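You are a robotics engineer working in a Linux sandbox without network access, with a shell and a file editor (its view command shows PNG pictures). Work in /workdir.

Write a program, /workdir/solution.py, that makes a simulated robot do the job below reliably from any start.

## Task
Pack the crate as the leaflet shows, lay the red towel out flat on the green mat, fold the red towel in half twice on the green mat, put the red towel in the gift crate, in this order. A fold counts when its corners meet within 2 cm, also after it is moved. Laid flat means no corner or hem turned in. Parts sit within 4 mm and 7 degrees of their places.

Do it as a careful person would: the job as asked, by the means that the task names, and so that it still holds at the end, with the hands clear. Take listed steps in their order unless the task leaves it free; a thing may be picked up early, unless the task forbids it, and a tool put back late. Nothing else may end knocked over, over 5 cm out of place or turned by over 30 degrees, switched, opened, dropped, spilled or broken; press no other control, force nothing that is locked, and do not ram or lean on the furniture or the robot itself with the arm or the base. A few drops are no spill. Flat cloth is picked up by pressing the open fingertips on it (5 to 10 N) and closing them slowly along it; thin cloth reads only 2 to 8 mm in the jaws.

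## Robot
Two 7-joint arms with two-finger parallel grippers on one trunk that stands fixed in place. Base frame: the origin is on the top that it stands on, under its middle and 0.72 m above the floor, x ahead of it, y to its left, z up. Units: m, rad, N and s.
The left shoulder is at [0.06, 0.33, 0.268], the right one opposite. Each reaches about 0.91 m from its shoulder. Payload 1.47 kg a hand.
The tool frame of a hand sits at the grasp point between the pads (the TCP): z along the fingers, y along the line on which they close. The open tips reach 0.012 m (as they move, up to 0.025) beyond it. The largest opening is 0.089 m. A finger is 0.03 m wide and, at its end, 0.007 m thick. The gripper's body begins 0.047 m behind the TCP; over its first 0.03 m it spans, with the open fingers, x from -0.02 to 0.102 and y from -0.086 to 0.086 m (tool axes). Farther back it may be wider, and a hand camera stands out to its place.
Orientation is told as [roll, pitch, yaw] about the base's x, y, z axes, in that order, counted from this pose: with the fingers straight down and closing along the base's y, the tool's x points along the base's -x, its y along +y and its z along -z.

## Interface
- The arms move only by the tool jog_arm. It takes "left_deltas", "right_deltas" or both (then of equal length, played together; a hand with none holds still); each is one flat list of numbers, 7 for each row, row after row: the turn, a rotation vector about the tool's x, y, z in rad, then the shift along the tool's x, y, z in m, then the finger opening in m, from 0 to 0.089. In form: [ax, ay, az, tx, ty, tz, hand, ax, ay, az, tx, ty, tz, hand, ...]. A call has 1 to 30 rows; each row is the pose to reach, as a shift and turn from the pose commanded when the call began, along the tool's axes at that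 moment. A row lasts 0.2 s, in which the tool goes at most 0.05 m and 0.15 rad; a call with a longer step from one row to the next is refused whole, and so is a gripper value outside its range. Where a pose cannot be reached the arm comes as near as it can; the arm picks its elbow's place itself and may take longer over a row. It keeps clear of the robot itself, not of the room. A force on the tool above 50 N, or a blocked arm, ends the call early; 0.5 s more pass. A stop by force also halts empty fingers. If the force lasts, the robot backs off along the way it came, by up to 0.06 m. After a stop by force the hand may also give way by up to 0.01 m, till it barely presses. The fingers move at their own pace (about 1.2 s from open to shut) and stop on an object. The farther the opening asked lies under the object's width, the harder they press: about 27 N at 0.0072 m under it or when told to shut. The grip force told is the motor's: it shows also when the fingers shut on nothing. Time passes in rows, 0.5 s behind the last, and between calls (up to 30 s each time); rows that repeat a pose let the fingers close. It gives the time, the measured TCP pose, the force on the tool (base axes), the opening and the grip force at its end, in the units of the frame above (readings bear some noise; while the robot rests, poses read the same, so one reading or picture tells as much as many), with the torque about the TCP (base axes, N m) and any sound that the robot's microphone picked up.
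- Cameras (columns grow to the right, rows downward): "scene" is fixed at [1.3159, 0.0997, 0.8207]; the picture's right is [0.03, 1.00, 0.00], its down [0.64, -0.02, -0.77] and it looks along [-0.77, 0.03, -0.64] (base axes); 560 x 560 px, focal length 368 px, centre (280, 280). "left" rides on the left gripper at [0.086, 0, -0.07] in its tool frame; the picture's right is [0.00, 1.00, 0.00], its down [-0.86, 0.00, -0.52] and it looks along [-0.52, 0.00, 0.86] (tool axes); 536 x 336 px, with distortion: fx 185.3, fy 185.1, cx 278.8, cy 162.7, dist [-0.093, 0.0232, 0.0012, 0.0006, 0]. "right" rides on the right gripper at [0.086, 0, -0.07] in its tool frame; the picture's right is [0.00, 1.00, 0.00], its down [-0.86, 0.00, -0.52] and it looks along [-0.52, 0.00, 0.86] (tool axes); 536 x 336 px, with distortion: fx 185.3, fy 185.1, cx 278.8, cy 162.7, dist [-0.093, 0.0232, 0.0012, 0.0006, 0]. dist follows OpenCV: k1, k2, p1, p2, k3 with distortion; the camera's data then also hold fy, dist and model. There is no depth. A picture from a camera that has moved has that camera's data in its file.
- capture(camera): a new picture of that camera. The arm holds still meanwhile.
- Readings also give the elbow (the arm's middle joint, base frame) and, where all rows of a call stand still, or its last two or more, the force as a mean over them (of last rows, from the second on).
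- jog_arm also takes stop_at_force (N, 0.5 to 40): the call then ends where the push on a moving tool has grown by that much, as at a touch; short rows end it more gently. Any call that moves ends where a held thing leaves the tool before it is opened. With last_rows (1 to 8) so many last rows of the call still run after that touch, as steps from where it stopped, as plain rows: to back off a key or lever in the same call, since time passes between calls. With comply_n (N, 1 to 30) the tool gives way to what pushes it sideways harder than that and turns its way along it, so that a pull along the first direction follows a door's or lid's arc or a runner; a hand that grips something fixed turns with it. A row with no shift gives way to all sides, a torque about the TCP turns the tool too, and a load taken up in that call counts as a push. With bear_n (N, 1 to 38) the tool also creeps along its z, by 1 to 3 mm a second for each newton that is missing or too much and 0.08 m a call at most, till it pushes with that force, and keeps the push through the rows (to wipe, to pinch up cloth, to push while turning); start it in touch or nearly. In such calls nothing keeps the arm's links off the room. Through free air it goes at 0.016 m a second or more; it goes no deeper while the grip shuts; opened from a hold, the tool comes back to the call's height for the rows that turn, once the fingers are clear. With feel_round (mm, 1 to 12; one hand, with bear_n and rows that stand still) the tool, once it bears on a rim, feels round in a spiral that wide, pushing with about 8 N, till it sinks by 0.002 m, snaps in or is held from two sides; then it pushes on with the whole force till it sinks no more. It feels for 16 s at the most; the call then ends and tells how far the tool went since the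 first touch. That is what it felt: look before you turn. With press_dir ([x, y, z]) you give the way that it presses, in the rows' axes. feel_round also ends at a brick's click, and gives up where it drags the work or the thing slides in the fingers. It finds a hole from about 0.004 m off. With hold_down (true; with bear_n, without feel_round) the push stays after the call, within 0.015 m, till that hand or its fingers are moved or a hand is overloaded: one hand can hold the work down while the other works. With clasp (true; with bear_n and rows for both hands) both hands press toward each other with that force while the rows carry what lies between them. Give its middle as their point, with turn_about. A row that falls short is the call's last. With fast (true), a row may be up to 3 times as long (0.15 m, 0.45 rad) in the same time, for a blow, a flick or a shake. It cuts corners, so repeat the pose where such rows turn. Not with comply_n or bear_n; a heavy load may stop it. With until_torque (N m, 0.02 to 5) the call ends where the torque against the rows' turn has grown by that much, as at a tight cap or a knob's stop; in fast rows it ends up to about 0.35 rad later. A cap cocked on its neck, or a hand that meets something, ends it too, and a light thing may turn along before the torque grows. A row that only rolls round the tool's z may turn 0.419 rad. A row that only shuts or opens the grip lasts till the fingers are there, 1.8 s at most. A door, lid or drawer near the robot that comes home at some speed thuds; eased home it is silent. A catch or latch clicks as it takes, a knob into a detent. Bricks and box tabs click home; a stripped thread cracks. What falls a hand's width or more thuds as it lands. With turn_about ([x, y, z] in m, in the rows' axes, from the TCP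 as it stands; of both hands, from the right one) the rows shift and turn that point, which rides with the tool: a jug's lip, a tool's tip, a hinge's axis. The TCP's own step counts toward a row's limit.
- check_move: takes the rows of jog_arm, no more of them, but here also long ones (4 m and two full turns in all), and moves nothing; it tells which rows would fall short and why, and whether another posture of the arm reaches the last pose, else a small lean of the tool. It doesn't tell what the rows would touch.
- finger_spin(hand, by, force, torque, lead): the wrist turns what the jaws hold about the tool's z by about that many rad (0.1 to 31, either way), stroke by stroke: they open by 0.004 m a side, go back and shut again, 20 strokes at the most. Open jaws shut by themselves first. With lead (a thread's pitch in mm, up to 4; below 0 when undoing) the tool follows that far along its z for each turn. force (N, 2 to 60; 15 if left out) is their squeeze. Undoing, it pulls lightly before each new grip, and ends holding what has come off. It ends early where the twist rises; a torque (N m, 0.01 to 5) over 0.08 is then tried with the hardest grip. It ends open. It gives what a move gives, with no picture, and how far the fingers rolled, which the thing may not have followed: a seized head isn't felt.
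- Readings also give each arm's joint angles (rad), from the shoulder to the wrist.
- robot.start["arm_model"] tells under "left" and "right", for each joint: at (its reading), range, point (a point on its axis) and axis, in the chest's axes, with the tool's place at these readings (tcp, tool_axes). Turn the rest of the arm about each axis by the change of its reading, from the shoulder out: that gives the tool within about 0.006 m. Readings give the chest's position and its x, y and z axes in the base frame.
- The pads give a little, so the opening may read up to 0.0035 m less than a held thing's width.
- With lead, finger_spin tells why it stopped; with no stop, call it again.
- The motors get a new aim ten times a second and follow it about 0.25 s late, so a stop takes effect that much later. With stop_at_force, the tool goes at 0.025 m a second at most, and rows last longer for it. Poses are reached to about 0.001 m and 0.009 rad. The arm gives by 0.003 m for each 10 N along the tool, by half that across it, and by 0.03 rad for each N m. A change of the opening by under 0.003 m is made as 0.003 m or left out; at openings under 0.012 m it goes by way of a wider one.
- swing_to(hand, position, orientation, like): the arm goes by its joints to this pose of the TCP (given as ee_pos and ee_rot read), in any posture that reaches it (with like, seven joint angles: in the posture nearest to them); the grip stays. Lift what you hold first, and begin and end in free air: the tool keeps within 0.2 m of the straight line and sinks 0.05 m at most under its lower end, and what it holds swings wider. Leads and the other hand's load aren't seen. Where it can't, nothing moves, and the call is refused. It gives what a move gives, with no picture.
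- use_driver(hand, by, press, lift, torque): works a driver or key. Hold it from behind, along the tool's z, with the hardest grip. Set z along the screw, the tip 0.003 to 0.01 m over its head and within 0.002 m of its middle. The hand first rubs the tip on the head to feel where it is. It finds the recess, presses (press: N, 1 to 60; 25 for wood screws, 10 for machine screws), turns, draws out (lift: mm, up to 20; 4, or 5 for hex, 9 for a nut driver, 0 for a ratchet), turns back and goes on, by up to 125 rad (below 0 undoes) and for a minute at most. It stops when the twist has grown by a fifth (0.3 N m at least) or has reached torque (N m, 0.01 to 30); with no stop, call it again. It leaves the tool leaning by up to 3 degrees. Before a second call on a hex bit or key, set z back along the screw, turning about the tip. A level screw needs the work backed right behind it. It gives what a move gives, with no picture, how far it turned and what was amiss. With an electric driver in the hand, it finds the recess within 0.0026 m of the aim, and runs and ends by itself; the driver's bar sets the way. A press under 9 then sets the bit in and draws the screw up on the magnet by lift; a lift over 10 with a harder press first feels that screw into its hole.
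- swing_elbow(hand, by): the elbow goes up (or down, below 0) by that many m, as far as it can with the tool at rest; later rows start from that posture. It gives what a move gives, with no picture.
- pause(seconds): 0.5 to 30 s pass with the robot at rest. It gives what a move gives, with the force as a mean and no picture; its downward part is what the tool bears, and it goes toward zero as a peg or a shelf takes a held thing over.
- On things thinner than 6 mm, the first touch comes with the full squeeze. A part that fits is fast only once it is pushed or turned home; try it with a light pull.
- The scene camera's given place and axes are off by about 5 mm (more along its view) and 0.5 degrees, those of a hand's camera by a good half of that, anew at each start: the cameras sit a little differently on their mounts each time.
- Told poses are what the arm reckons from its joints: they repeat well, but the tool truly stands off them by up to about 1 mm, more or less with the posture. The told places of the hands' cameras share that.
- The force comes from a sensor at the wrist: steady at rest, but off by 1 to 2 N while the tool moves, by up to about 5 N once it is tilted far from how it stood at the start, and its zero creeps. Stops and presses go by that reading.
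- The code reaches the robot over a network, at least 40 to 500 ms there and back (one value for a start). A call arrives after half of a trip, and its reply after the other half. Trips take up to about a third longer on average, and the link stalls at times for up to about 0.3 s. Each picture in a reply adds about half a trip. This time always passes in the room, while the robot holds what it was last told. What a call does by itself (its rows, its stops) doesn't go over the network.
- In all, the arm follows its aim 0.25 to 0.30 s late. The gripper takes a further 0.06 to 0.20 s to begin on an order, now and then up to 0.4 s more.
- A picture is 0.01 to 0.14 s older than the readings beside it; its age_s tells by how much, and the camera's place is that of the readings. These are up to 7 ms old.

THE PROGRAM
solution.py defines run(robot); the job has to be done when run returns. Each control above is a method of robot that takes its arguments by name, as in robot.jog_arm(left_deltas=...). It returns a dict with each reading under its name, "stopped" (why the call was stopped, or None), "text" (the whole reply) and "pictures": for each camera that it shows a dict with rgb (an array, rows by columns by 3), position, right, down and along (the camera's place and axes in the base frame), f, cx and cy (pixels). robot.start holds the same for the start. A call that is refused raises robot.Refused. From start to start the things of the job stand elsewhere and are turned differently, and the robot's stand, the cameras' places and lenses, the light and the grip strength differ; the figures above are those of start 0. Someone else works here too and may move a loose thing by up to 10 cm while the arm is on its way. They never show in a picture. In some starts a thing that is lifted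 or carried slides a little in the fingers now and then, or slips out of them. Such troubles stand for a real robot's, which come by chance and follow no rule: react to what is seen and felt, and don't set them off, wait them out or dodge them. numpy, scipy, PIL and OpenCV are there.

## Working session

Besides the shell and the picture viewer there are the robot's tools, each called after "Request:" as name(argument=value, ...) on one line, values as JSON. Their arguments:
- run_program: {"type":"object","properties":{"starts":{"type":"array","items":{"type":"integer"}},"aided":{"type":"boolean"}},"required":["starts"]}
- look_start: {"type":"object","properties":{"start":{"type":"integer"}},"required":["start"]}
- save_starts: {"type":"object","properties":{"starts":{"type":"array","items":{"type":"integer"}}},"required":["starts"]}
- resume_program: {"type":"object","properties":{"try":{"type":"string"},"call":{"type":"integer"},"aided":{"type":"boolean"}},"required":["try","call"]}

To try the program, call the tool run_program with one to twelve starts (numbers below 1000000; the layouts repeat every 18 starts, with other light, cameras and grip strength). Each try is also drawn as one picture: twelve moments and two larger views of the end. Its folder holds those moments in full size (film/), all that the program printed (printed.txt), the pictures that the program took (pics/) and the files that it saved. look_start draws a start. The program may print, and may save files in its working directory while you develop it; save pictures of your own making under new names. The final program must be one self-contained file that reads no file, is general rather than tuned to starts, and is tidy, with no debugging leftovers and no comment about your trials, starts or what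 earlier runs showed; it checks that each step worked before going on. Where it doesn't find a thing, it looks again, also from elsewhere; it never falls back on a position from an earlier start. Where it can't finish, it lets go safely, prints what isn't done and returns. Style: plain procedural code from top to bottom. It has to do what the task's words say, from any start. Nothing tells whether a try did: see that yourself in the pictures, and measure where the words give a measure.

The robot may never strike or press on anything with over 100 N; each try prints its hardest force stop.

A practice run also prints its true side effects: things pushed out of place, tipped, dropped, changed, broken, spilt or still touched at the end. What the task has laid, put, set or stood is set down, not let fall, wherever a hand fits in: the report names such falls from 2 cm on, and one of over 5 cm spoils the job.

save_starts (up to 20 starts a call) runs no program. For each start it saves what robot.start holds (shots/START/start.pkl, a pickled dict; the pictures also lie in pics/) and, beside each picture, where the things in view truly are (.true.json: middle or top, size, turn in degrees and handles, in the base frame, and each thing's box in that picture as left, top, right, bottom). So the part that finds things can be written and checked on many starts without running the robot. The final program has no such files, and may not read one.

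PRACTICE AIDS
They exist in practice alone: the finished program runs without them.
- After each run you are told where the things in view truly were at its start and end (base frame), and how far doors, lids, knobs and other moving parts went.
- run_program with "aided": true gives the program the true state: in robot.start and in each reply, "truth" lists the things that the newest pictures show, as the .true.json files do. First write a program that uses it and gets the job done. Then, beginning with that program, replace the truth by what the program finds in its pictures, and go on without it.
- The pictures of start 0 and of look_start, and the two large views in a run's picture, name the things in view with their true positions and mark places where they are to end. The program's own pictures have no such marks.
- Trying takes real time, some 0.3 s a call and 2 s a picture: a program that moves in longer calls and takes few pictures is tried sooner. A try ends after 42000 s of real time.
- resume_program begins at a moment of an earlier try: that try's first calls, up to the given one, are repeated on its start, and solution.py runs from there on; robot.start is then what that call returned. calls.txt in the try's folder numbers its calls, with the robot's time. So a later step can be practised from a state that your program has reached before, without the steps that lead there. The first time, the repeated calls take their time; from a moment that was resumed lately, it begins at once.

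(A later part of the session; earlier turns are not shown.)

```bash
cd /workdir; cat src/d_pack.py
```

```text
# ---------------------------------------------------------------- looking round

BEARINGS = {"left": (-0.7, 2.2), "right": (-0.9, 1.2)}      # within which a hand looks out over the table


def look_along(hand, bearings):
    """Pictures from high up, leaning outward at these bearings from the hand's base."""
    pictures = []
    for bearing in np.clip(bearings, *BEARINGS[hand]):
        place = at_height(SHOULDER[hand] + 0.4 * along(bearing), SAFE_HEIGHT)
        travel(hand, place, tool_axes(bearing + np.pi, 0.6 * along(bearing)), SAFE_HEIGHT)
        pictures.append(look(hand))
    return pictures


def park(hand):
    bearing, distance = (1.31, 0.46) if hand == "left" else (-0.26, 0.33)
    place = at_height(SHOULDER[hand] + distance * along(bearing), SAFE_HEIGHT)
    if norm(aim(hand)[0] - place) > 0.01:
        travel(hand, place, tool_axes(bearing + np.pi), SAFE_HEIGHT)


def stand_by(hand):
    """Waits beside the mat, past the leaflet, from where the hand can go down on a straight way."""
    bearing = bearing_of(hand, state["mat"]) + (0.4 if hand == "left" else -0.4)
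    place = at_height(SHOULDER[hand] + 0.5 * along(bearing), SAFE_HEIGHT)
    travel(hand, place, tool_axes(bearing + np.pi), min(aim(hand)[0][2] + 0.1, SAFE_HEIGHT))


def views_round(hand, place, z):
    """Pictures of a place from its four sides, as far as the arm reaches them."""
    yaws = sorted(place[2] + np.pi / 2 * np.arange(4), key=lambda yaw: (yaw - bearing_of(hand, place)) % (2 * np.pi))
    pictures = []
    for yaw, eye_z, aside in zip(yaws, z + np.array([0.0, 0.03, -0.02, 0.01]), (0.05, -0.05, 0.05, -0.05)):
        view = viewpoint(at_height(place, eye_z) + aside * along(yaw + np.pi / 2), yaw, 0.35)
        if wrist_turn(hand, view[0], yaw) < 2.7 and can_reach(hand, *view):
            travel(hand, *view)
            pictures.append(look(hand))
    if not pictures:
        raise Trouble(f"the {hand} hand cannot look at the place")
    return pictures


def views_over(hand, place):
    """Pictures from right over a place, with the camera on four sides of it."""
    bearing, distance, pictures = bearing_of(hand, place), distance_of(hand, place), []
    over = at_height(SHOULDER[hand] + np.clip(distance, 0.26, 0.63) * along(bearing), 0.16)
    lean = np.clip(3 * (distance - 0.63), 0, 0.4) * along(bearing)
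    for aside in np.array([-2.2, -0.75, 0.75, 2.2]) * (1 if polar(hand, *aim(hand))[3] < np.pi else -1):
        travel(hand, over, tool_axes(bearing + np.pi + aside, lean), 0.0 if pictures else None, OPEN)
        pictures.append(look(hand))
    return pictures


def find(what, spot, pictures, hand="left", bearing=0.6):
    """Spots a thing in the pictures; till it shows, adds more of them from other places."""
    for asides in ([], [-0.35, 0.0, 0.35], [0.9, 0.55, -0.55, -0.9]):
        pictures += look_along(hand, bearing + np.array(asides))
        place = spot(pictures) if pictures else None
        if place is not None:
            return place
    raise Trouble(f"the {what} was not found")


def survey(start):
    """Looks over the table with both hands, finds the mat and the crate, and gives the pictures."""
    pictures = [prepared(start["pictures"][hand], hand) for hand in HANDS] + look_along("right", [0.35])
    park("right")
    pictures += look_along("left", [-0.52, 0.26, 1.05, 1.83])
    mat = find("green mat", spot_mat, pictures)
    mat[2] += np.pi * (along(mat[2] - np.pi / 2)[:2] @ mat[:2] < 0)
    state["mat"] = mat
    pictures = balance_colours(pictures)
    measure_crate(find("crate", spot_crate, pictures), calibrate=True)
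    state["mat"] = fit([picture for picture in pictures if picture["hand"] == "left"],
                       mat_outline(), "green", mat, (4, 2.5))[0]
    note("mat", state["mat"])
    return pictures


def measure_crate(guess, calibrate=False):
    """Finds which way round the crate stands; with calibrate also, on its edges, how the left camera sits."""
    outline = crate_outline()
    for z in (0.25, 0.28):
        pictures = views_round("left", guess, z)
        guesses = [shifted(guess, 0, y, yaw) for yaw in (0, np.pi) for y in (-0.012, 0, 0.012)]
        place = best_fit(pictures[:1], outline, "wood", guesses, (9, 5, 3, 2))[0]
        place = fit(pictures, outline, "wood", place, (9, 7))[0]
        place = fit(pictures, outline, "wood", place, (8, 6, 4), calibrate=calibrate)[0]
        place = best_fit(pictures, outline, "wood", [place, shifted(place, 0, 0, np.pi)], (2, 1.5))[0]
        place, share = fit(pictures, outline, "wood", place, (3, 2, 1.5), calibrate=calibrate)
        note("crate", place, round(share, 2), state["mount"]["left"] * 1e3, len(pictures))
        if share > (0.8 if calibrate else 0.5):
            state["crate"] = place
            return
        state["mount"]["left"] *= not calibrate
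    raise Trouble("the crate could not be measured")


def follow_crate():
    """Measures the crate from where the left hand is; if it has been moved, finds it again from above."""
    picture = look("left")
    place, share = fit([picture], crate_outline(), "wood", state["crate"], (7, 5, 3, 2, 1.5))
    note("crate", place * 1e3, round(share, 2))
    if share > 0.5:
        state["crate"] = place
        return picture
    measure_crate(find("crate", spot_crate, [], bearing=bearing_of("left", state["crate"])))
    return None


def look_at_crate(view, height=None):
    """Goes to the pose that view gives for the crate as it stands, and measures the crate from there."""
    for _ in range(3):
        travel("left", *view(), height)
        if follow_crate():
            return
    raise Trouble("the crate was lost from sight")


def place_in_crate(name):
    return shifted(state["crate"], *PLACES[name])


# ---------------------------------------------------------------- holding parts

GRIP_DEPTH = 0.002      # of the grasp point under a board's top edge
TIN_GRIP_DEPTH = 0.004


def holds_part(hand, width):
    return grip_force(hand) > 5 and abs(opening(hand) - width + 0.001) < 0.0028


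def grip_part(hand, name, width):
    set_fingers(hand, max(width - 0.008, 0.0))
    if not holds_part(hand, width):
        raise Trouble(f"the fingers missed the {name}")


def release(hand, slack=0.009):
    """Opens the fingers so little that a board cannot fall over between them, and draws them back."""
    set_fingers(hand, min(opening(hand) + slack, OPEN))
    move(hand, aim(hand)[0] - 0.07 * aim(hand)[1][:, 2], step=2 * slack)


def leaning(yaw, lean):
    """Fingers down, tipped toward the camera's side, so that the hand's body stays high."""
    return tool_axes(yaw, -lean * along(yaw))


def upright_pose(hand, name, place, z, lean):
    """A pose over a place, square to it, with the lean that keeps a held part upright."""
    yaws = place[2] + np.pi * np.arange(0, 2, 0.5 if name in TINS else 1)
    for yaw in sorted(yaws, key=lambda yaw: wrist_turn(hand, place, yaw)):
        low = at_height(place, 0.06), leaning(yaw, lean)
        if not cramped(hand, *low) and can_reach(hand, *low):
            return at_height(place, z), low[1]
    raise Trouble(f"the {hand} hand cannot set the {name} down there")


def stand(hand, name, place, floor, lean=0.0, height=None):
    """Lowers a held part onto a level top."""
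    travel(hand, *upright_pose(hand, name, place, floor + SIZES[name][2] + 0.028, lean), height)
    descend(hand, floor + 0.025, 3.0, step=0.002)


def stand_aside(hand, name, lean=0.0):
    """Leaves a held part on the near edge of the mat, where both hands reach it; gives that place."""
    place = np.r_[on_mat(-0.1, -0.14)[:2], state["mat"][2] + (name not in DIVIDERS) * np.pi / 2]
    park(OTHER[hand])
    stand(hand, name, place, MAT_TOP, lean)
    release(hand, 0.0045 if name in BOARDS else 0.009)
    note("stood", part(name))
    return place


# ---------------------------------------------------------------- boards

PLAY = 0.00075          # of a board in its slot, to each side
NOTCH_LEVEL = 0.028     # of a short divider's foot where its notch meets the long divider


def refine_board(pictures, name, guess):
    guesses = [shifted(guess, x, 0) for x in (0, -0.01, 0.01)]
    outline = part_outline(name, state["feet"][name])
    place, share = best_fit(pictures, outline, PART_COLOURS[name], guesses, (7, 4, 2.5, 1.5))
    note(name, place, round(share, 2))
    return place


def measure_boards(hand, rack):
    """Looks at the rack from close by. A short divider's yaw points to its notch."""
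    pictures = views_round(hand, rack, 0.26)
    long = find("long divider", lambda views: spot_rack(views, (rack, 0.25)), pictures, hand, bearing_of(hand, rack))[1]
    long = refine_board(pictures, "long divider", long)
    if hand == "right":
        long = fit(pictures, part_outline("long divider", RACK_TOP), "blue", long, (6, 4, 2.5, 1.5), calibrate=True)[0]
        note("right mount", long, state["mount"][hand] * 1e3)
    shorts = [refine_board(pictures, "first short divider", place)
              for place in spot_boards(pictures, "first short divider", (rack, 0.25), [long[2]], 2)]
    if len(shorts) < 2:
        raise Trouble("the short dividers were not found")
    ends = [np.array([[at_height(shifted(place, x, 0), z) for z in (0.012, 0.018, 0.024)] for place in shorts])
            for x in (0.034, -0.034)]
    ahead, behind = (sum(sample(contrast(picture, "yellow"), project(picture, points)).sum() for picture in pictures)
                     for points in ends)
    note("notch", ahead, behind)
    shorts = [shifted(place, 0, 0, np.pi * (ahead > behind)) for place in shorts]
    greeting = refine_board(pictures, "greeting board", shifted(np.mean(shorts, 0), 0.11, 0, np.pi / 2))
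    state["places"].update(zip(BOARDS, (long, *shorts, greeting)))


def grip_pose(place, z, flip=0.0):
    return at_height(place, z), tool_axes(place[2] + flip)


def take_board(hand, name, goal):
    """Takes a board by its top edge; gives by how much the hand's yaw must differ from the goal's."""
    place, foot = state["places"][name], state["feet"][name]
    flips = [(a, b) for a in (0, np.pi) for b in (0, np.pi) if a == b or "short" not in name]
    flip, goal_flip = min(flips, key=lambda pair: max(wrist_turn(hand, spot, spot[2] + half_turn)
                                                      for spot, half_turn in zip((place, goal), pair)))
    top = foot + SIZES[name][2]
    travel(hand, *grip_pose(place, top + 0.045, flip), width=0.025)
    place, share = fit([look(hand)], part_outline(name, foot), edge_colour(name), place, (3, 2, 1.5))
    note(name, place, round(share, 2))
    if share < 0.45:
        raise Trouble(f"the {name} is not where it was")
    move(hand, *grip_pose(place, top + 0.03, flip))
    if descend(hand, top - GRIP_DEPTH, 4.0):
        raise Trouble(f"the fingers met something at the {name}")
    grip_part(hand, name, BOARD_THICKNESS)
    return goal_flip


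def passing(name, gaps, softness):
    """The chance of each end to pass, for a board that is off by (along, across, skew).

    A short divider's front end passes where its notch fits over the long divider.
    """
    def within(gap):
        return expit((PLAY - gap) / softness)

    ahead, across, skew = np.moveaxis(gaps, -1, 0)
    front = within(abs(ahead)) if "short" in name else within(ahead) * within(abs(across + skew))
    return np.stack([within(-ahead) * within(abs(across - skew)), front], -1)


def push_to(z, unloaded):
    """The force and torque on the left hand when it is sent a little under z."""
    move("left", at_height(aim("left")[0], z - 0.0013), step=0.0015)
    return wrench("left") - unloaded


def slide_in(name, flip, doubt):
    """Lowers a held board into its slots. Each end that catches tells where they are not.

    Gives up where the board catches at a height that shows it to have slid or tipped in the fingers.
    """
    _, length, height = BOARDS[name]
    place, foot = place_in_crate(name), height - GRIP_DEPTH
    slots = doubt * state["chance"].normal(size=(500, 3)) * [1.3, 1, 2.4 * length]
    chances, belief = passing(name, slots[:, None] - slots, 0.0003), np.ones(len(slots))
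    suits = chances[..., 0] * (chances[..., 1] + 0.5 * ("short" in name))
    z = aim("left")[0][2] - 0.003
    for _ in range(14):
        x, y, skew = slots[np.argmax(suits @ belief)]
        play({"left": [(at_height(aim("left")[0], z + 0.003), aim("left")[1]),
                       grip_pose(shifted(place, x, y, 2 * skew / length), z + 0.003, flip)]})
        unloaded = wrench("left")
        push, torque = push_to(z, unloaded)
        if push[2] < 1.2:
            descend("left", SEATS[name] + foot - 0.004, 1.8, step=0.0012)
            z = pose("left")[0][2]
            if z - foot < SEATS[name] + 0.011:
                note("IN", name, round(z - foot, 4), np.array([x, y, skew]) * 1e3)
                return True
            push, torque = push_to(z, unloaded)
        tcp, axes = pose("left")
        off = tcp + foot * axes[:, 2] - at_height(place, 0)
        off, push, torque = np.array([off, push, torque]) @ turn(place[2] * UP)
        off[2] = wrap(yaw_and_lean(axes)[0] - place[2], np.pi) * length / 2
        note("foot", round(z - foot, 4), off * 1e3, round(push[2], 1), round(torque[1], 2))
        if push[2] < 1.0:
            continue
        back, front = passing(name, off - slots, 0.00015).T
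        if "short" in name and abs(z - foot - NOTCH_LEVEL - 0.003) < 0.007:
            belief *= (0.05 + back) * (1 - 0.95 * front)
        elif not -0.0035 < z - foot - RIM < (0.004 if "long" in name else 0.01):
            break
        elif "short" in name:
            belief *= 1 - 0.95 * back
        else:
            contact = -(torque[1] + foot * push[0]) / push[2] / length
            belief *= (1 - 0.95 * back * (contact < 0.27)) * (1 - 0.95 * front * (contact > -0.27))
    return False


def put_board(name, flip):
    """Sets a board into its slots. If it does not go in, it is stood on the crate's floor for a new grip."""
    below = SIZES[name][2] - GRIP_DEPTH
    z, height = DIVIDER_TOP + 0.022 + below, None
    for doubt in (0.0007, 0.0009, 0.0011, 0.0013):
        look_at_crate(lambda: grip_pose(place_in_crate(name), z, flip), height)
        note("hold", part(name), pose("left")[0])
        if slide_in(name, flip, doubt):
            break
        height = z
        stand("left", name, shifted(state["crate"], 0, 0.04, 0.45), FLOOR, height=height)
        set_fingers("left", 0.012)
        move("left", at_height(aim("left")[0], FLOOR + below))
        grip_part("left", name, BOARD_THICKNESS)
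        note("regripped", part(name))
    else:
        raise Trouble(f"the {name} did not go in")
    release("left")
    outline = part_outline(name, SEATS[name])
    seen, share = fit([look("left")], outline[outline[:, 0, 2] > RIM], edge_colour(name), place_in_crate(name))
    note("check", name, (seen - place_in_crate(name)) * 1e3, round(share, 2), part(name))
    if share < 0.5 or norm((seen - place_in_crate(name))[:2]) > 0.008:
        raise Trouble(f"the {name} does not stand in its place")


# ---------------------------------------------------------------- tins

CLEAR_RIM = 0.62      # how clearly the rim of an upright tin's lid shows at least


def tin_grip(hand, name):
    """A yaw and lean that reach a tin and keep the open fingers off its neighbours."""
    place = at_height(state["places"][name], state["feet"][name] + TINS[name][1] - TIN_GRIP_DEPTH)
    others = [at_height(other, place[2]) for key, other in state["places"].items() if key != name]

    def cost(grip):
        tips = [place + side * 0.05 * along(grip[0] + np.pi / 2) for side in (-1, 1)]
        room = min([0.075] + [norm(tip - other) for tip in tips for other in others])
        return grip[1] + 0.1 * wrist_turn(hand, place, grip[0]) - 40 * room

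    grips = [(bearing_of(hand, place) + np.pi + aside, lean) for aside in np.radians(np.arange(-90, 91, 15))
             for lean in (0.0, 0.2, 0.4, 0.6) if distance_of(hand, place) < 0.7 + 0.27 * lean * np.cos(aside)]
    for yaw, lean in sorted(grips, key=cost)[:12]:
        if can_reach(hand, place, leaning(yaw, lean)):
            return yaw, lean
    raise Trouble(f"the {name} is out of reach")


def refine_tin(pictures, name, guess, foot):
    """Where a tin stands near a guess, by the rim of its lid, and how clearly that rim shows there."""
    spokes = np.array([along(angle) for angle in 2 * HALF_TURN])
    for reach, cell in ((0.036, 0.0015), (0.002, 0.00025)):
        middles = grid(guess, reach, cell).reshape(-1, 1, 3) + (foot + SIZES[name][2]) * UP
        shown, seen = 0.0, 2.0
        for picture in pictures:
            layers = np.dstack([picture["rgb"], picture["free"], coloured(picture, PART_COLOURS[name])])
            lid, inner, outer = (sample(layers, project(picture, middles + (TIN_WIDTH / 2 + gap) * spokes))
                                 for gap in (-0.004, -0.0012, 0.0012))
            step = np.linalg.norm(ndimage.uniform_filter1d((inner - outer)[..., :3], 5, axis=1, mode="wrap"), axis=-1)
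            shown = shown + (step / (step + 8) * outer[..., 3]).sum(1) * np.minimum(2 * lid[..., 4].mean(1), 1)
            seen = seen + outer[..., 3].sum(1)
        guess = middles[np.argmax(shown / seen), 0, :2]
    return guess, np.max(shown / seen)


def take_tin(hand, name):
    """Takes a tin near its top; gives the lean of the hand."""
    yaw, lean = tin_grip(hand, name)
    axes, place, foot = leaning(yaw, lean), state["places"][name], state["feet"][name]
    top = foot + SIZES[name][2]
    travel(hand, at_height(place, top) - 0.07 * axes[:, 2], axes, width=OPEN)
    place, share = refine_tin([look(hand)], name, place, foot)
    note(name, place, round(share, 2), round(yaw, 2), lean, part(name))
    if share < CLEAR_RIM:
        raise Trouble(f"the {name} is not where it was")
    grip = at_height(place, top - TIN_GRIP_DEPTH)
    move(hand, grip - 0.04 * axes[:, 2], width=0.075)
    if move(hand, grip, step=0.005, stop_at_force=3.0):
        if norm(pose(hand)[0] - grip) > 0.01:
            raise Trouble(f"the fingers met something at the {name}")
        rise(hand, aim(hand)[0][2] + 0.006)
    grip_part(hand, name, TIN_WIDTH)
    return lean


def put_tin(name, lean):
    """Sets a tin into its cell; if it does not stand in the middle, takes it by its top and shifts it."""
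    z = FLOOR + SIZES[name][2] - TIN_GRIP_DEPTH
    look_at_crate(lambda: upright_pose("left", name, place_in_crate(name), z + 0.075, lean))
    move("left", at_height(place_in_crate(name), z + 0.068))
    descend("left", z - 0.004, 3.0, step=0.003)
    note(name, "down", round(pose("left")[0][2] - z, 4))
    if pose("left")[0][2] > z + 0.025:
        raise Trouble(f"the {name} did not go into its cell")
    for _ in range(3):
        set_fingers("left", TIN_WIDTH + 0.006)
        move("left", at_height(aim("left")[0], z + 0.07), step=0.02)
        picture = follow_crate() or look("left")
        goal = place_in_crate(name)
        seen, share = refine_tin([picture], name, goal, FLOOR)
        note("check", name, (seen - goal[:2]) * 1e3, round(share, 2), part(name))
        if share < CLEAR_RIM:
            break
        if norm(seen - goal[:2]) < 0.0028:
            return
        move("left", at_height(seen, z + 0.04), width=0.066)
        descend("left", DIVIDER_TOP + 0.025 + 0.015 * lean, 3.0, step=0.003)
        grip_part("left", name, TIN_WIDTH)
        move("left", at_height(goal, aim("left")[0][2] + 0.002), step=0.002)
        descend("left", aim("left")[0][2] - 0.004, 3.0, step=0.001)
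    raise Trouble(f"the {name} does not stand in its place")


# ---------------------------------------------------------------- a part that has been moved or has fallen

def hand_for(name, place):
    """The left hand packs; the right one fetches what is too far from it."""
    too_far = distance_of("left", place) > max(0.8 if name in TINS else 0.69, distance_of("right", place))
    return "right" if too_far else "left"


def locate(name, last_seen):
    """Looks for a part round the place where it was last; gives its middle and its axes."""
    twins = [other for other in SIZES if other != name and PART_COLOURS[other] == PART_COLOURS[name]]
    around = last_seen
    for number in range(6):
        hand = hand_for(name, around)
        park(OTHER[hand])
        pictures = views_over(hand, around)
        for picture, twin in product(pictures, twins):
            picture["free"] &= ~pixels_of(picture, part_outline(twin, state["feet"][twin]), state["places"][twin])
        score, middle, axes = spot_pose(pictures, name, around, 0.3 if name in TINS else 0.16)
        note("located", middle, axes[2], part(name))
        if name in TINS and abs(axes[2, 2]) > 0.9:
            place, rim = refine_tin(pictures, name, middle, MAT_TOP)
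            note("rim", place, round(rim, 2))
            if rim > CLEAR_RIM:
                return at_height(place, MAT_TOP + SIZES[name][2] / 2), np.eye(3)
        if score > 0.4 and norm((middle - around)[:2]) < 0.08:
            return middle, right_way_round(pictures, name, middle, axes)
        around = middle if score > 0.3 and number % 2 == 0 else last_seen + 0.1 * along(2.1 * number)
    raise Trouble(f"the {name} was not found")


def in_frame(frame, place, axes):
    return frame[0] + frame[1] @ place, frame[1] @ axes


def grips_from_above(name, up):
    """The width to grip, and the grips in a part's own frame, when its axis up points upward.

    A board that lies flat is taken by its edges. A part that does not stand keeps its top free.
    """
    size, flat = SIZES[name], up[1] != 0
    across = np.eye(3)[1 if not flat else 2 if name in DIVIDERS else 0]
    depth = 0.0065 if flat else 0.04 if name in TINS and up[0] else 0.027
    asides = [(0.017 - size[2] / 2) * (1 - up[2]) * UP + x * up[2] * along(0)
              for x in ([0.0, 0.03, -0.03] if "long" in name else [0.0])]
    if across[2]:
        offsets = [0.022, 0.05, 0.085] if "long" in name else [0.022]
        asides = [side * x * along(0) for side in (1, -1) for x in offsets]
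    back = size @ abs(up) / 2 - depth + tip_length(size @ across)
    return size @ across, [(aside + back * up, np.c_[np.cross(up, side * across), side * across, -up])
                           for aside in asides for side in (1, -1)]


def meetings(giver, name, grip):
    """The poses of both hands, leaning toward each other, in which the other one takes a part by its top."""
    up = -grip[1][:, 2]
    aside = np.sign(grip[0][0]) * min(abs(grip[0][0]) - 0.047, 0) * abs(up[1])
    top = np.array([aside, 0, SIZES[name][2] / 2 - GRIP_DEPTH])
    for slant, yaw in product((0.0, 0.3, 0.6, 0.9), (0.0, np.pi)):
        toward = JOINT_SENSE[giver] * way(np.cos(slant), np.sin(slant))
        a, b = unit(UP - toward), unit(UP + toward)
        frame = on_mat(-0.08, 0, 0.15), np.c_[a, b, np.cross(a, b)] @ [up, UP, np.cross(up, UP)]
        if tool_axes(yaw)[:, 0] @ up < 0.5:
            yield [(giver, *in_frame(frame, *grip)), (OTHER[giver], *in_frame(frame, top, tool_axes(yaw)))]


def strain(hand, place, axes):
    """Grows as a pose takes the wrist toward its stop, or the arm toward the ends of its reach."""
    wrist = place - WRIST * axes[:, 2]
    turned, stretched = wrist_turn(hand, wrist, yaw_and_lean(axes)[0]), wrist_reach(hand, place, axes) - 0.45
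    return (turned / 2.6) ** 6 + (stretched / 0.23) ** 6


def times_tried(place):
    return sum(norm((place - tried)[:2]) < 0.015 for tried in state["tried"])


def pick_up(hand, name, frame):
    """Picks up a part that leans or lies; gives the hand that holds it by its top in the end."""
    index = np.argmax([*abs(frame[1][2, :2]), frame[1][2, 2]])
    width, grips = grips_from_above(name, np.sign(frame[1][2, index]) * np.eye(3)[index])
    plans = [[(hand, *in_frame(frame, *grip)), *meeting]
             for grip in grips for meeting in ([[]] if index == 2 else meetings(hand, name, grip))]
    plans.sort(key=lambda plan: sum(strain(*step) for step in plan) + 3 * times_tried(plan[0][1]))
    plan = next((plan for plan in plans[:10] if all(can_reach(*step) for step in plan)), None)
    if plan is None:
        raise Trouble(f"the {name} lies out of reach")
    _, place, axes = plan[0]
    note("plan", index, [(mm(step[1]), round(strain(*step), 2)) for step in plan])
    state["tried"].append(place)
    growth = (tip_length(width) - tip_length(width + 0.014) + 0.0003) * axes[:, 2]
    travel(hand, place - 0.04 * axes[:, 2], axes, width=width + 0.014)
    move(hand, place + growth, step=0.002, stop_at_force=3.0)
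    note("short by", (place + growth - pose(hand)[0]) @ axes[:, 2], part(name))
    if (place + growth - pose(hand)[0]) @ axes[:, 2] > (0.012, 0.006, 0.018)[index]:
        raise Trouble(f"the fingers met something at the {name}")
    move(hand, aim(hand)[0] - growth)
    grip_part(hand, name, width)
    return hand if index == 2 else hand_over(name, *plan[1:])


def hand_over(name, giving, taking):
    taker, place, axes = taking
    travel(*giving)
    stand_by(taker)
    travel(taker, place - 0.07 * axes[:, 2], axes, 0.0, SIZES[name][1] + 0.024)
    move(taker, place, step=0.005, stop_at_force=5.0)
    note("meeting", part(name), pose(taker)[0] - place)
    if norm(pose(taker)[0] - place) > 0.01:
        raise Trouble(f"the {name} could not be handed over")
    grip_part(taker, name, SIZES[name][1])
    release(OTHER[taker])
    return taker


def free_hands(name):
    """Draws the hands back after a trouble, sets down what they hold, and tells where the part was last."""
    busy = sorted(HANDS, key=lambda hand: aim(hand)[0][2])
    last_seen = aim(busy[0])[0]
    holder = next((hand for hand in busy if any(holds_part(hand, width) for width in SIZES[name])), None)
    for hand in busy:
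        if hand != holder and aim(hand)[0][2] < SAFE_HEIGHT - 0.05:
            release(hand)
    if holder is None:
        return last_seen
    lean = norm(yaw_and_lean(aim(holder)[1])[1])
    return stand_aside(holder, name, lean if name in TINS and lean < 0.7 else 0.0)


def find_standing(name, last_seen):
    """Finds a part anew and, if it does not stand upright, stands it up."""
    for _ in range(3):
        frame = middle, axes = locate(name, last_seen)
        if axes[2, 2] > 0.996:
            state["places"][name] = np.r_[middle[:2], heading(axes[:, 0])]
            state["feet"][name] = middle[2] - SIZES[name][2] / 2
            return
        last_seen = stand_aside(pick_up(hand_for(name, middle), name, frame), name)
    raise Trouble(f"the {name} could not be stood up")


# ---------------------------------------------------------------- packing the crate

def pack_part(name):
    place, goal = state["places"][name], place_in_crate(name)
    if norm(np.r_[(place - goal)[:2], state["feet"][name] - SEATS[name]]) < 0.003:
        return
    if hand_for(name, place) == "right":
        park("left")
        if name in BOARDS:
            take_board("right", name, state["mat"])
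        find_standing(name, stand_aside("right", name, take_tin("right", name) if name in TINS else 0.0))
    park("right")
    if name in BOARDS:
        put_board(name, take_board("left", name, goal))
    else:
        put_tin(name, take_tin("left", name))


def pack_with_retries(name, last_seen=None):
    for tries_left in range(9, -1, -1):
        try:
            if last_seen is not None:
                find_standing(name, last_seen)
            pack_part(name)
            break
        except Trouble as trouble:
            note("TROUBLE", trouble)
            last_seen = free_hands(name)
            if not tries_left:
                raise
            print("Once more:", trouble)
    state["places"][name], state["feet"][name] = place_in_crate(name), SEATS[name]
    state["tried"] = []


def find_parts(pictures):
    rack = find("rack with the dividers", spot_rack, pictures)[0]
    state["feet"] = {name: RACK_TOP if name in BOARDS else 0.0 for name in PLACES}
    for tin in TINS:
        state["places"][tin] = find(tin, lambda views: spot_tin(views, tin, (rack, 0.33)), pictures)
        note("found", tin, state["places"][tin])
    measure_boards(hand_for("long divider", rack), rack)


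def pack_crate(pictures):
    """Puts the parts into the crate in the leaflet's order."""
    find_parts(pictures)
    for name in PLACES:
        pack_with_retries(name)
    state["places"] = {}
```

```bash
cd /workdir; cat src/e_towel.py
```

```text
# ---------------------------------------------------------------- seeing the towel

TOWEL = np.array([0.395, 0.275])
PITCH = 0.028           # of the flowers in a row; the rows run along the long hems
MAP_CELL = 0.002


def disc(radius):
    return cv2.getStructuringElement(cv2.MORPH_ELLIPSE, (2 * radius + 1,) * 2)


def largest_part(mask):
    parts, count = ndimage.label(mask)
    return parts == 1 + np.argmax(np.bincount(parts.ravel(), minlength=2)[1:])


def cloth_on(picture, points):
    """Which points of a grid with 2 mm between them the towel covers, its white flowers included."""
    hue, saturation, value = np.moveaxis(picture["hsv"], -1, 0)
    red = coloured(picture, "red") & picture["free"]
    pale = (saturation < 0.45) & (value > 0.55) & ~coloured(picture, "green") & picture["free"]
    red, pale = np.moveaxis(sample(np.dstack([red, pale]), project(picture, points)) > 0.5, -1, 0)
    red = cv2.morphologyEx(red.astype(np.uint8), cv2.MORPH_OPEN, disc(1))
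    parts, count = ndimage.label(cv2.morphologyEx(pale.astype(np.uint8), cv2.MORPH_OPEN, disc(2)))
    flowers = (np.bincount(parts.ravel()) < 200)[parts]
    cloth = cv2.morphologyEx(red | flowers, cv2.MORPH_CLOSE, disc(5))
    return ndimage.binary_fill_holes(largest_part(cloth & cv2.dilate(red, disc(7))))


def towel_map(aside=0.0):
    """A grid on the table, the towel's part of it and the picture, taken by the left hand from above."""
    centre = on_mat(0, 0.035)
    eye = at_height(centre, 0.36) + way(aside, 0)
    make_room("left", eye)
    travel("left", *viewpoint(eye, heading(way(0, -1)), 0.2), 0.2, OPEN)
    cells, picture = grid(centre, 0.4, MAP_CELL) + (MAT_TOP + 0.002) * UP, look("left")
    cloth = cloth_on(picture, cells)
    if cloth.sum() * MAP_CELL ** 2 < 0.005:
        raise Trouble("the towel is not in sight")
    note("map", corners())
    return cells, cloth, picture


def right_angles(cells, cloth):
    """The points where the outline is like a flat corner, each with the way into the cloth and its misfit."""
    offsets = grid((0, 0), 0.032, MAP_CELL)
    apart = np.linalg.norm(offsets, axis=-1)
    ways, misfits = [along(angle) for angle in np.radians(np.arange(0, 360, 6))], []
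    for inward in ways:
        wedge = expit((offsets @ inward - np.abs(offsets @ np.cross(UP, inward))) / 0.0007)
        weights = (apart < 0.033) / (apart + 0.012)
        wrong = cv2.filter2D(cloth.astype(np.float32), -1, weights * (1 - 2 * wedge)) + (weights * wedge).sum()
        misfits.append(wrong / (weights * wedge).sum())
    least, which = np.min(misfits, 0), np.argmin(misfits, 0)
    tips = (least < 0.35) & (least == ndimage.minimum_filter(least, 21))
    return [(tip, ways[number], misfit) for tip, number, misfit in zip(cells[tips], which[tips], least[tips])]


def flowers_on(cells, cloth, picture):
    rgb = sample(picture["rgb"], project(picture, cells))
    pale = rgb[..., 1] / (rgb[..., 0] + 10)
    low, high = np.percentile(pale[cloth], [25, 97])
    pale = np.clip((pale - low) / (high - low), 0, 1) * cloth
    blobs = ndimage.gaussian_filter(pale, 2.0) - ndimage.gaussian_filter(pale, 4.0)
    tops = (blobs == ndimage.maximum_filter(blobs, footprint=disc(5))) & (blobs > 0.12)
    weights = np.maximum(blobs, 0)[..., None] ** 2
    sums = cv2.filter2D(np.dstack([cells * weights, weights]), -1, disc(3) * 1.0)[tops]
    return sums[:, :3] / sums[:, 3:]


def row_share(flowers, start, end, across):
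    """The share of a line beside which a row of flowers lies open to view, as along an uncovered long hem."""
    spots = (flowers - start) @ np.c_[unit(end - start), across]
    spots = spots[(spots[:, 1] > -0.02) & (spots[:, 1] < 0.055)]
    gaps = spots[None] - spots[:, None]
    linked = (np.abs(np.linalg.norm(gaps, axis=-1) - PITCH) < 0.0025) & (gaps[..., 0] > 0.86 * PITCH)
    beyond = np.arange(0.02, norm(end - start) - 0.02, 0.005)[:, None] - spots[linked.any(1), 0]
    return ((beyond > 0) & (beyond < PITCH)).any(1).mean()


def height_at(place, pictures):
    """The height at which both pictures show the same pattern, for what the first shows at a place."""
    eye = camera(pictures[0])[0]
    heights = np.arange(0, 0.08, 0.003)
    patch = (grid(place, 0.018, MAP_CELL) + place[2] * UP).reshape(-1, 3)
    patches = eye + (1 - heights / eye[2])[:, None, None] * (patch - eye)
    reds = [sample(cv2.GaussianBlur(coloured(picture, "red") * 1.0, (0, 0), 1.0), project(picture, patches))
            for picture in pictures]
    return heights[np.argmin(((reds[0] - reds[1]) ** 2).sum(1))]


def frame_of(cells, cloth):
    """The middle of the least rectangle round the towel, its axes (the first along the mat) and its sides."""
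    near = state["mat"][2]
    middle, sides, angle = cv2.minAreaRect(cells[cloth][:, :2].astype(np.float32))
    yaw = near + wrap(np.radians(angle) - near, np.pi / 2)
    axes = np.array([along(yaw), along(yaw - np.pi / 2)])
    spread = cells[cloth] @ axes.T
    low, high = np.percentile(spread, [1.5, 98.5], axis=0)
    return at_height((low + high) / 2 @ axes, MAT_TOP), axes, (high - low) / 0.97


# ---------------------------------------------------------------- taking hold of it

PRESS = 6.5
RIDGE = 0.013           # how far the fingers close while they press
TIP_DEPTH = 0.018       # of a pinch across a corner, from its tip
NO_LEAN = np.zeros(3)


def reaching(hand, place, facing, lean=NO_LEAN, level=False):
    """Fingers down with the camera on the side of facing, tipped by lean and as the reach asks.

    With level, the reach does not lift one fingertip above the other.
    """
    out = facing if level else unit(at_height(place - SHOULDER[hand], 0))
    for more in sorted(np.arange(-1.3, 1.31, 0.05), key=lambda more: abs(more - 0.01)):
        axes = tool_axes(heading(-facing), lean + more * out)
        body = min((place + axes @ [x, y, -0.047])[2] for x, y in ((0, 0.086), (0, -0.086), (0.102, 0)))
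        if 0.205 < wrist_reach(hand, place, axes) < (0.71 if level else 0.66) and body > 0.015:
            return axes
    raise Trouble(f"the {hand} hand cannot reach the towel")


def can_pinch(hand, place):
    """Whether a place is in reach, and clear of the crate, the leaflet and the table's edge."""
    u, v = (place - on_mat(0, 0)) @ np.c_[way(1, 0), way(0, 1)]
    return 0.17 < norm((place - SHOULDER[hand])[:2]) < 0.72 and -0.25 < u < 0.205 and -0.19 < v < 0.185


def clear_away(hand):
    back_off(hand)
    if hand == "right" and aim(hand)[0][2] < SAFE_HEIGHT - 0.01:
        stand_by(hand)
    else:
        park(hand)


def make_room(hand, place):
    """Sends the other hand away if it is idle and near a place that this one is to go to."""
    other = OTHER[hand]
    if not holds_cloth(other) and norm((aim(other)[0] - place)[:2]) < 0.27:
        clear_away(other)


def approach(hand, place, axes, width):
    """Goes to a pose low over the mat; from far off, by way of the place past the leaflet."""
    make_room(hand, place)
    if hand == "right" and norm((aim(hand)[0] - on_mat(0, 0))[:2]) > 0.45:
        stand_by(hand)
    travel(hand, place, axes, 0.12, width)


def shut_on_cloth(hand):
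    """Fingers that meet a thick fold stop too soon; a second bite holds it firmly."""
    set_fingers(hand, 0.0)
    if grip_force(hand) < 18:
        set_fingers(hand, opening(hand) + 0.005)
        set_fingers(hand, 0.0)


def touch_mat(hand, tips):
    """Lowers fingertips that reach that far beyond the grasp point till they touch the cloth."""
    return descend(hand, tips + 0.015, 3.0) or descend(hand, tips - 0.008, 3.0, step=0.0015)


def gather(hand, middle, facing, span, above=0.045, toward=NO_LEAN):
    """Presses the open fingertips on the cloth to both sides of middle, and closes them along it."""
    axes = reaching(hand, at_height(middle, 0.03), facing, level=True)

    def row(width, z):
        return at_height(middle, z) + (span - width) / 2 * toward - tip_length(width) * axes[:, 2], axes, width

    approach(hand, *row(span, above))
    touch_mat(hand, tip_length(span))
    widths = [span, span, *np.linspace(span, RIDGE, int(span / 0.006)), RIDGE]
    for _ in range(2):
        z = (aim(hand)[0] + tip_length(opening(hand)) * axes[:, 2])[2]
        play({hand: [row(width, z) for width in widths]}, bear_n=PRESS, press_dir=list(-axes[2]))
        widths = [width for width in widths if width < opening(hand) - 0.004]
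        if "left the tool" not in (state["now"]["stopped"] or "") or not widths:
            break
    rise(hand, aim(hand)[0][2] + 0.0065)     # the table's drag would hold the fingers back
    shut_on_cloth(hand)
    rise(hand, aim(hand)[0][2] + 0.01)
    note("gathered", hand, mm(middle), opening(hand), grip_force(hand))


def holds_cloth(hand):
    return state["asked"][hand] == 0 and opening(hand) > 0.0004


def pinch(hand, middle, facing, span, **options):
    if not can_pinch(hand, middle):
        raise Trouble(f"the {hand} hand cannot reach the towel")
    for wider in (0.0, 0.012):
        gather(hand, middle, facing, min(span + wider, OPEN), **options)
        if opening(hand) > 0.0014:
            return
    raise Trouble(f"the {hand} hand did not get hold of the towel")


def carry(goals, step=0.03):
    """Moves hands that hold the towel together, in straight lines, to their (place, axes)."""
    count = max(len(line(aim(hand), goal, step)) for hand, goal in goals.items())
    stopped = play({hand: line(aim(hand), goal, count=count) for hand, goal in goals.items()})
    if stopped or not all(map(holds_cloth, goals)):
        raise Trouble("the towel could not be carried on")
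    for hand in goals:
        raise_elbow(hand)


def facing_of(hand):
    return -along(yaw_and_lean(aim(hand)[1])[0])


def overhang(axes):
    """How far the lean of a hand takes the cloth in its fingertips off the place under the grasp point."""
    return 0.02 * (axes[:, 2] + UP)


def held_at(hand):
    return aim(hand)[0] + overhang(aim(hand)[1])


def hold_out(right, direction, length, step=0.03, facings=None):
    """Carries the towel till the right hand holds it at right and the left one that far from there.

    The hands turn with the line between them, unless they are told which way to face.
    """
    twist = turn((heading(direction) - heading(held_at("left") - held_at("right"))) * UP)
    facings, goals = facings or [twist @ facing_of(hand) for hand in HANDS], {}
    for hand, place, facing in zip(HANDS, (right + length * unit(direction), right), facings):
        axes = reaching(hand, place, facing)
        goals[hand] = place - overhang(axes), axes
    carry(goals, step)


def tighten(step=0.01):
    """Draws the hands apart till the towel pulls at them; gives the length of cloth between them."""
    direction = unit(held_at("left") - held_at("right"))
    slack = (force("right") - force("left")) @ direction / 2
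    while norm(held_at("left") - held_at("right")) < norm(TOWEL):
        move("left", aim("left")[0] + step * direction)
        if not all(map(holds_cloth, HANDS)):
            break
        if (force("right") - force("left")) @ direction / 2 > slack + 0.9:
            note("taut", round(norm(held_at("left") - held_at("right")), 3), corners())
            return norm(held_at("left") - held_at("right"))
    raise Trouble("the towel does not hang from both hands")


def let_go(hands=HANDS, width=0.04):
    play({hand: [(*aim(hand), width)] for hand in hands})
    play({hand: line(aim(hand), (aim(hand)[0] - 0.07 * aim(hand)[1][:, 2], aim(hand)[1]), count=3)
          for hand in hands})


def back_off(hand):
    """Takes a hand that leans toward its own base outward, to where it can stand upright."""
    place, axes = aim(hand)
    out = at_height(place - SHOULDER[hand], 0)
    if norm(out) < 0.26:
        move(hand, at_height(SHOULDER[hand] + 0.26 * unit(out), max(place[2], 0.12)))


def put_down():
    """Lays whatever the hands still hold of the towel on the mat, and takes the right arm out of the way."""
    lifted = [hand for hand in HANDS if holds_cloth(hand) and aim(hand)[0][2] > 0.09]
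    if len(lifted) == 2:
        middle = (aim("left")[0] + aim("right")[0]) / 2
        for place in (on_mat(-0.03, 0.04, max(middle[2], 0.4)), on_mat(-0.05, -0.02, 0.06)):
            shift = place - (aim("left")[0] + aim("right")[0]) / 2
            play({hand: line(aim(hand), (aim(hand)[0] + shift, aim(hand)[1])) for hand in HANDS})
    for hand in HANDS[::-1]:
        if lifted != [hand] and state["asked"][hand] < 0.03:
            let_go([hand])
    if lifted != ["right"]:
        clear_away("right")
    if lifted != ["left"]:
        back_off("left")
    if len(lifted) == 1:
        drag_out(lifted[0])
    if lifted == ["right"]:
        clear_away("right")


def drag_out(hand):
    """Trails the towel down along the mat with one hand, so that its lowest corner comes to lie free."""
    start, end = ((-0.14, 0.04), (0.15, 0.07)) if hand == "left" else ((-0.05, 0.1), (-0.1, -0.15))
    facing = way(0, 1) if hand == "left" else way(1, 0)
    park(OTHER[hand])
    rise(hand, 0.48)
    for place in (on_mat(*start, 0.48), on_mat(*start, 0.33), on_mat(*end, 0.05)):
        travel(hand, place, reaching(hand, place, facing), 0.0)
    let_go([hand], 0.06)


# ---------------------------------------------------------------- laying it flat

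ROUNDS = 14
CORNERS = np.array([[1, -1], [-1, -1], [1, 1], [-1, 1]])    # near left, near right, far left, far right
HANGING_END = 0.44   # the height at which the right hand takes the end of the hanging towel


def pointing(hand):
    """The way that a hand points when it holds the towel in the air."""
    return heading(state["hanging"] - SHOULDER[hand]) - (1.0 if hand == "left" else 0.0)


def level_hand(hand, lean=1.4):
    return tool_axes(pointing(hand) + np.pi, lean * along(pointing(hand)))


def hanging_tips(picture, top):
    """The towel's points that seem to hang farthest from top, taken to lie in the upright plane under it."""
    eye = camera(picture)[0]
    across = np.cross(UP, unit(at_height(top - eye, 0)))
    plane = (top + np.arange(-0.2, 0.2, MAP_CELL)[:, None] * across
             - np.arange(0, 0.65, MAP_CELL)[:, None, None] * UP)
    cloth = cloth_on(picture, plane)
    if cloth.sum() < 200 or plane[cloth][:, 2].max() < eye[2] - 0.05:
        return []
    apart = np.linalg.norm(plane - top, axis=-1) * cloth
    tips = (apart == ndimage.maximum_filter(apart, 11)) & (apart > apart.max() - 0.05)
    return list(plane[tips][np.argsort(-apart[tips])])


def matched_point(pictures, seen):
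    """Moves a point along the last picture's line of sight to where all show the same pattern round it."""
    eye = camera(pictures[-1])[0]
    offsets = grid((0, 0), 0.04, MAP_CELL).reshape(-1, 3)
    patch = seen + offsets[:, :1] * np.cross(UP, unit(seen - eye)) + offsets[:, 1:2] * UP
    scales = np.arange(0.45, 1.55, 0.01)
    patches = eye + scales[:, None, None] * (patch - eye)
    reds = [sample(cv2.GaussianBlur(coloured(picture, "red") * 1.0, (0, 0), 2.5), project(picture, patches))
            for picture in pictures]
    weights = np.exp(-(offsets ** 2).sum(1) / (2 * 0.016 ** 2))
    unlike = sum((red - reds[-1]) ** 2 @ weights for red in reds[:-1])
    return eye + scales[np.argmin(unlike)] * (seen - eye)


def lowest_corner():
    """Lowers the hanging towel till its end is in front of the right hand, and finds that corner."""
    ahead, aside = along(pointing("right")), along(pointing("right") + np.pi / 2)
    view = at_height(state["hanging"], HANGING_END) - 0.17 * ahead
    travel("right", view, level_hand("right"), 0.0, OPEN)
    for _ in range(4):
        tips = hanging_tips(look("right"), pose("left")[0])
        down = min(tips[0][2] - HANGING_END if tips else 0.12, aim("left")[0][2] - HANGING_END - 0.2)
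        if down < 0.025:
            break
        carry({"left": (aim("left")[0] - down * UP, aim("left")[1])}, step=0.015)
    top, pictures = pose("left")[0], []
    for side in (-0.05, 0.05, 0.0):
        move("right", view + side * aside)
        pictures.append(look("right"))
    tips = hanging_tips(pictures[-1], top)
    if not tips:
        raise Trouble("the towel does not hang from the hand")
    return max((matched_point(pictures, tip) for tip in tips), key=lambda tip: norm(tip - top))


def take_lowest():
    """Takes the lowest corner of the towel that the left hand holds up; gives the length between."""
    for _ in range(3):
        state["now"] = state["robot"].pause(seconds=2.0)
        tip = lowest_corner()
        length = norm(pose("left")[0] - tip)
        note("lowest", mm(tip), length, corners())
        if length < 0.28:
            raise Trouble("the towel hangs in a bunch")
        grip = tip + 0.012 * UP
        lean = np.interp(grip[2], [0.33, 0.41, 0.5], [1.1, 1.4, 1.6])     # keeps the wrist above the leaflet
        before = grip - 0.09 * along(pointing("right"))
        move("right", before, level_hand("right", lean))
        move("right", grip, step=0.02)
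        shut_on_cloth("right")
        if holds_cloth("right"):
            return length
        move("right", before, width=OPEN)
    raise Trouble("the hanging corner was missed")


def pinch_corner(hand, tip, inward):
    """Takes a corner by its two hems. The left camera looks away from its base, the right one at the cloth."""
    facing = inward * np.sign(inward @ (tip - SHOULDER[hand])) if hand == "left" else inward
    pinch(hand, tip + TIP_DEPTH * inward, facing, 0.075, above=0.07)


def take_free_corner(cells, cloth, picture):
    """The left hand takes the point of the outline that is most like a corner lying alone on the mat."""
    pictures, middle = [picture, towel_map(0.12)[2]], cells[cloth].mean(0)

    def doubt(corner):
        tip, inward, misfit = corner
        return (height_at(tip + 0.012 * inward, pictures) + 0.07 * misfit - 0.1 * norm(tip - middle)
                + 0.01 * times_tried(tip))

    free = [corner for corner in right_angles(cells, cloth) if can_pinch("left", corner[0] + TIP_DEPTH * corner[1])]
    if not free:
        inner = cells[cv2.erode(cloth.astype(np.uint8), disc(5)) > 0]
        nearest = min(inner, key=lambda cell: norm(cell - on_mat(0, 0.05)))
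        free = [(nearest, unit(middle - on_mat(0, 0.05)), 1.0)]
    tip, inward, _ = min(free, key=doubt)
    state["tried"].append(tip)
    pinch_corner("left", tip, inward)


def lay_down(right, direction, length, drop, last=0.0):
    """Trails the towel, which hangs down by drop, toward the robot, till right is only last away.

    One that is not laid out in full lands farther off, so that its lower hem is still drawn smooth.
    """
    back = np.cross(direction, UP)
    path = (drop, drop + 0.1, 0.03), (drop, drop, 0.02), (0.05, 0.065, 0.02)
    if last:
        path = (drop + 0.055, drop + 0.1, 0.03), (drop + 0.055, drop, 0.02), (0.2, 0.17, 0.02), (last, 0.16, 0.02)
    for far, z, step in (*path, (last, 0.038, 0.012)):
        hold_out(at_height(right + far * back, z), direction, length, step)
    note("laid", corners())


def lay_by_diagonal(view):
    """Hangs the towel up by a corner, takes the lowest one too, and lays it down doubled between them.

    The right hand keeps its corner.
    """
    slant = way(0.64, 0.77)
    take_free_corner(*view)
    travel("left", at_height(state["hanging"], 0.87), level_hand("left", 1.55), 0.5)
    length = take_lowest()
    hold_out(on_mat(-0.28, -0.07, 0.38), slant, max(length - 0.07, 0.25), facings=(-slant, slant))
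    lay_down(on_mat(-0.125, -0.22), slant, tighten() - 0.022, 0.22)
    let_go(["left"], 0.05)
    back_off("left")


def arms_clear(right, left):
    """Whether the right hand gets to its place without coming under the left arm."""
    arm = at_height(left - SHOULDER["left"], 0)
    out = at_height(right - SHOULDER["left"], 0)
    return norm(out - np.clip(out @ arm / (arm @ arm), 0, 1) * arm) > 0.15 and np.cross(out, arm)[2] > 0


def open_hem(cells, cloth, picture):
    """The ends, right and left, of the best long hem that no other layer covers, and the way across it."""
    flowers, corners_seen = flowers_on(cells, cloth, picture), right_angles(cells, cloth)
    ends = {hand: [end for end in corners_seen if can_pinch(hand, end[0] + TIP_DEPTH * end[1])
                   and times_tried(end[0]) < 2] for hand in HANDS}
    if holds_cloth("right"):
        held = at_height(aim("right")[0], cells[0, 0, 2])
        ends["right"] = [end for end in ends["right"] if norm(end[0] - held) > 0.1] + [(held, way(0.3, 0.95), None)]
    best, least = None, 0.5
    for right, left in product(ends["right"], ends["left"]):
        length, hem = norm(left[0] - right[0]), unit(left[0] - right[0])
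        if 0.29 < length < 0.41 and min(right[1] @ hem, -left[1] @ hem) > 0.3 and arms_clear(right[0], left[0]):
            across = np.cross(UP, hem) * np.sign(np.cross(hem, right[1] + left[1])[2])
            share = row_share(flowers, right[0], left[0], across)
            far = ((right[0] + left[0]) / 2 - on_mat(0, 0)) @ way(-0.5, 0.87)
            doubt = 0.7 * (1 - share) + left[2] + (right[2] or 0.13) + 1.5 * max(0, 0.375 - length) - 0.8 * far
            note("pair", mm(right[0]), mm(left[0]), round(share, 2), round(doubt, 2)) if share > 0.5 else 0
            if share > 0.65 and doubt < least:
                best, least = (right, left, across), doubt
    return best


def lay_by_hem(right, left, across):
    """Hangs the towel up by a long hem and lays it down, which leaves the other long hem flat and free.

    Taken by such a flat hem, it is laid in its place on the mat; else askew, where both hands reach.
    """
    length, hem = norm(left[0] - right[0]), unit(left[0] - right[0])
    flat = length > TOWEL[0] - 0.016 and max(left[2], right[2] or 1.0) < 0.15 and abs(left[1] @ right[1]) < 0.4
    note("hem", mm(right[0]), mm(left[0]), flat)
    state["tried"] += [left[0]]
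    if holds_cloth("right") and right[2]:
        let_go(["right"])
    for hand, (tip, inward, misfit), side in (("left", left, -1), ("right", right, 1)):
        if flat:
            pinch(hand, tip + 0.017 * side * hem + 0.014 * across, side * hem, 0.04)
        elif misfit:
            pinch_corner(hand, tip, inward)
    carry({hand: (at_height(aim(hand)[0], 0.2), aim(hand)[1]) for hand in HANDS})
    state["tried"] = []
    if flat:
        hold_out(on_mat(-0.19, -0.02, 0.36), way(0.93, 0.37), length - 0.048)
        length = tighten(0.005) - 0.001
        lay_down(on_mat(-0.008 - length / 2, -0.075), way(1, 0.03), length, 0.258)
    else:
        hold_out(on_mat(-0.2, -0.06, 0.43), way(0.75, 0.66), length - 0.05)
        base_in_way = distance_of("left", state["mat"]) < 0.4
        end, slant = ((-0.1, -0.215), 0.4) if base_in_way else ((-0.175, -0.195), 0.1)
        lay_down(on_mat(*end), unit(way(1, slant)), tighten() - 0.01, 0.255, 0.09)
    let_go(width=0.05)
    back_off("left")
    stand_by("right")


def smooth_corner(hand, corner, inward, facing):
    """Strokes a corner's tip outward with the shut fingers and pats it down."""
    axes = reaching(hand, at_height(corner, 0.03), facing)
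    lowest = 0.007 * abs(axes[2, 1]) + 0.015 * abs(axes[2, 0])

    def above(depth, gap):
        return at_height(corner + depth * inward, MAT_TOP + lowest + gap) - tip_length(0) * axes[:, 2]

    approach(hand, above(0.13, 0.06), axes, 0.0)
    move(hand, above(0.11, 0.005), step=0.015)
    move(hand, above(0.008, 0.004), step=0.01)
    descend(hand, above(0, -0.008)[2], 3.0, step=0.001)
    move(hand, aim(hand)[0] - 0.06 * axes[:, 2])
    note("smoothed", hand, mm(corner), corners())


def smooth_corners(cells, cloth, gaps):
    """Strokes out the corners that are amiss, and both near ones if the towel lacks width."""
    middle, axes, sides = frame_of(cells, cloth)
    far = np.percentile((cells[cloth] - middle) @ axes[1], 98.5) + 0.004
    for (side, end), gap in zip(CORNERS, gaps):
        if gap > 0.009 or (end < 0 and sides[1] < TOWEL[1] - 0.008):
            hand = "right" if side < 0 and end < 0 else "left"
            corner = middle + side * (TOWEL[0] / 2 - 0.008) * axes[0] + (far - (end < 0) * TOWEL[1]) * axes[1]
            inward = -unit(end * axes[1] + 0.3 * side * axes[0])
            while distance_of(hand, corner) < 0.09:
                corner = corner + 0.002 * inward
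            smooth_corner(hand, corner, inward, axes[1])
            back_off(hand)
            if hand == "right":
                stand_by(hand)


def corner_gaps(cells, cloth):
    """How much is missing from each corner of the towel's outline."""
    middle, axes, sides = frame_of(cells, cloth)
    gaps = []
    for signs in CORNERS:
        out = signs * ((cells[cloth] - middle) @ axes.T) - sides / 2
        out = out[(out > -0.06).all(1)]
        gaps.append((out.max(0).sum() - out.sum(1).max()) / 2 ** 0.5 if len(out) else 1.0)
    return np.array(gaps)


def spread_out(cells, cloth, short):
    """Whether the towel lies on the mat as a rectangle that lacks no more than short of its length and width."""
    middle, _, sides = frame_of(cells, cloth)
    full = cloth.sum() * MAP_CELL ** 2 / sides.prod()
    if full > 0.9: note("spread", mm(middle), sides, round(full, 3), corner_gaps(cells, cloth))
    extent = np.abs((cells[cloth] - on_mat(0, 0)) @ np.c_[way(1, 0), way(0, 1)]).max(0)
    return (sides > TOWEL - short).all() and full > 0.95 and (extent < np.array(MAT_SIZE) / 2 + 0.015).all()


def lay_out():
    """Goes on spreading the towel till it lies flat; gives its map."""
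    smoothed, troubled = 0, False
    for _ in range(ROUNDS):
        try:
            if troubled:
                put_down()
            troubled, held = False, holds_cloth("right")
            view = cells, cloth, _ = towel_map(0.03 if held else 0.0)
            if not held and spread_out(cells, cloth, np.array([0.02, 0.04])):
                short = np.array([0.016, 0.008 + 0.003 * smoothed])
                gaps = np.where(CORNERS[:, 0] > 0, *(corner_gaps(*towel_map(aside)[:2]) for aside in (0.16, -0.16)))
                note("gaps", gaps)
                if spread_out(cells, cloth, short) and gaps.max() < 0.0105 + 0.001 * smoothed:
                    return view
                if smoothed < 2:
                    smoothed += 1
                    smooth_corners(cells, cloth, gaps)
                    continue
            smoothed, hem = 0, open_hem(*view)
            if hem:
                lay_by_hem(*hem)
            elif held:
                put_down()
            else:
                lay_by_diagonal(view)
        except Trouble as trouble:
            print("Once more:", trouble)
            note("TROUBLE", trouble, corners())
            troubled = True
    raise Trouble("the towel could not be laid flat")
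```

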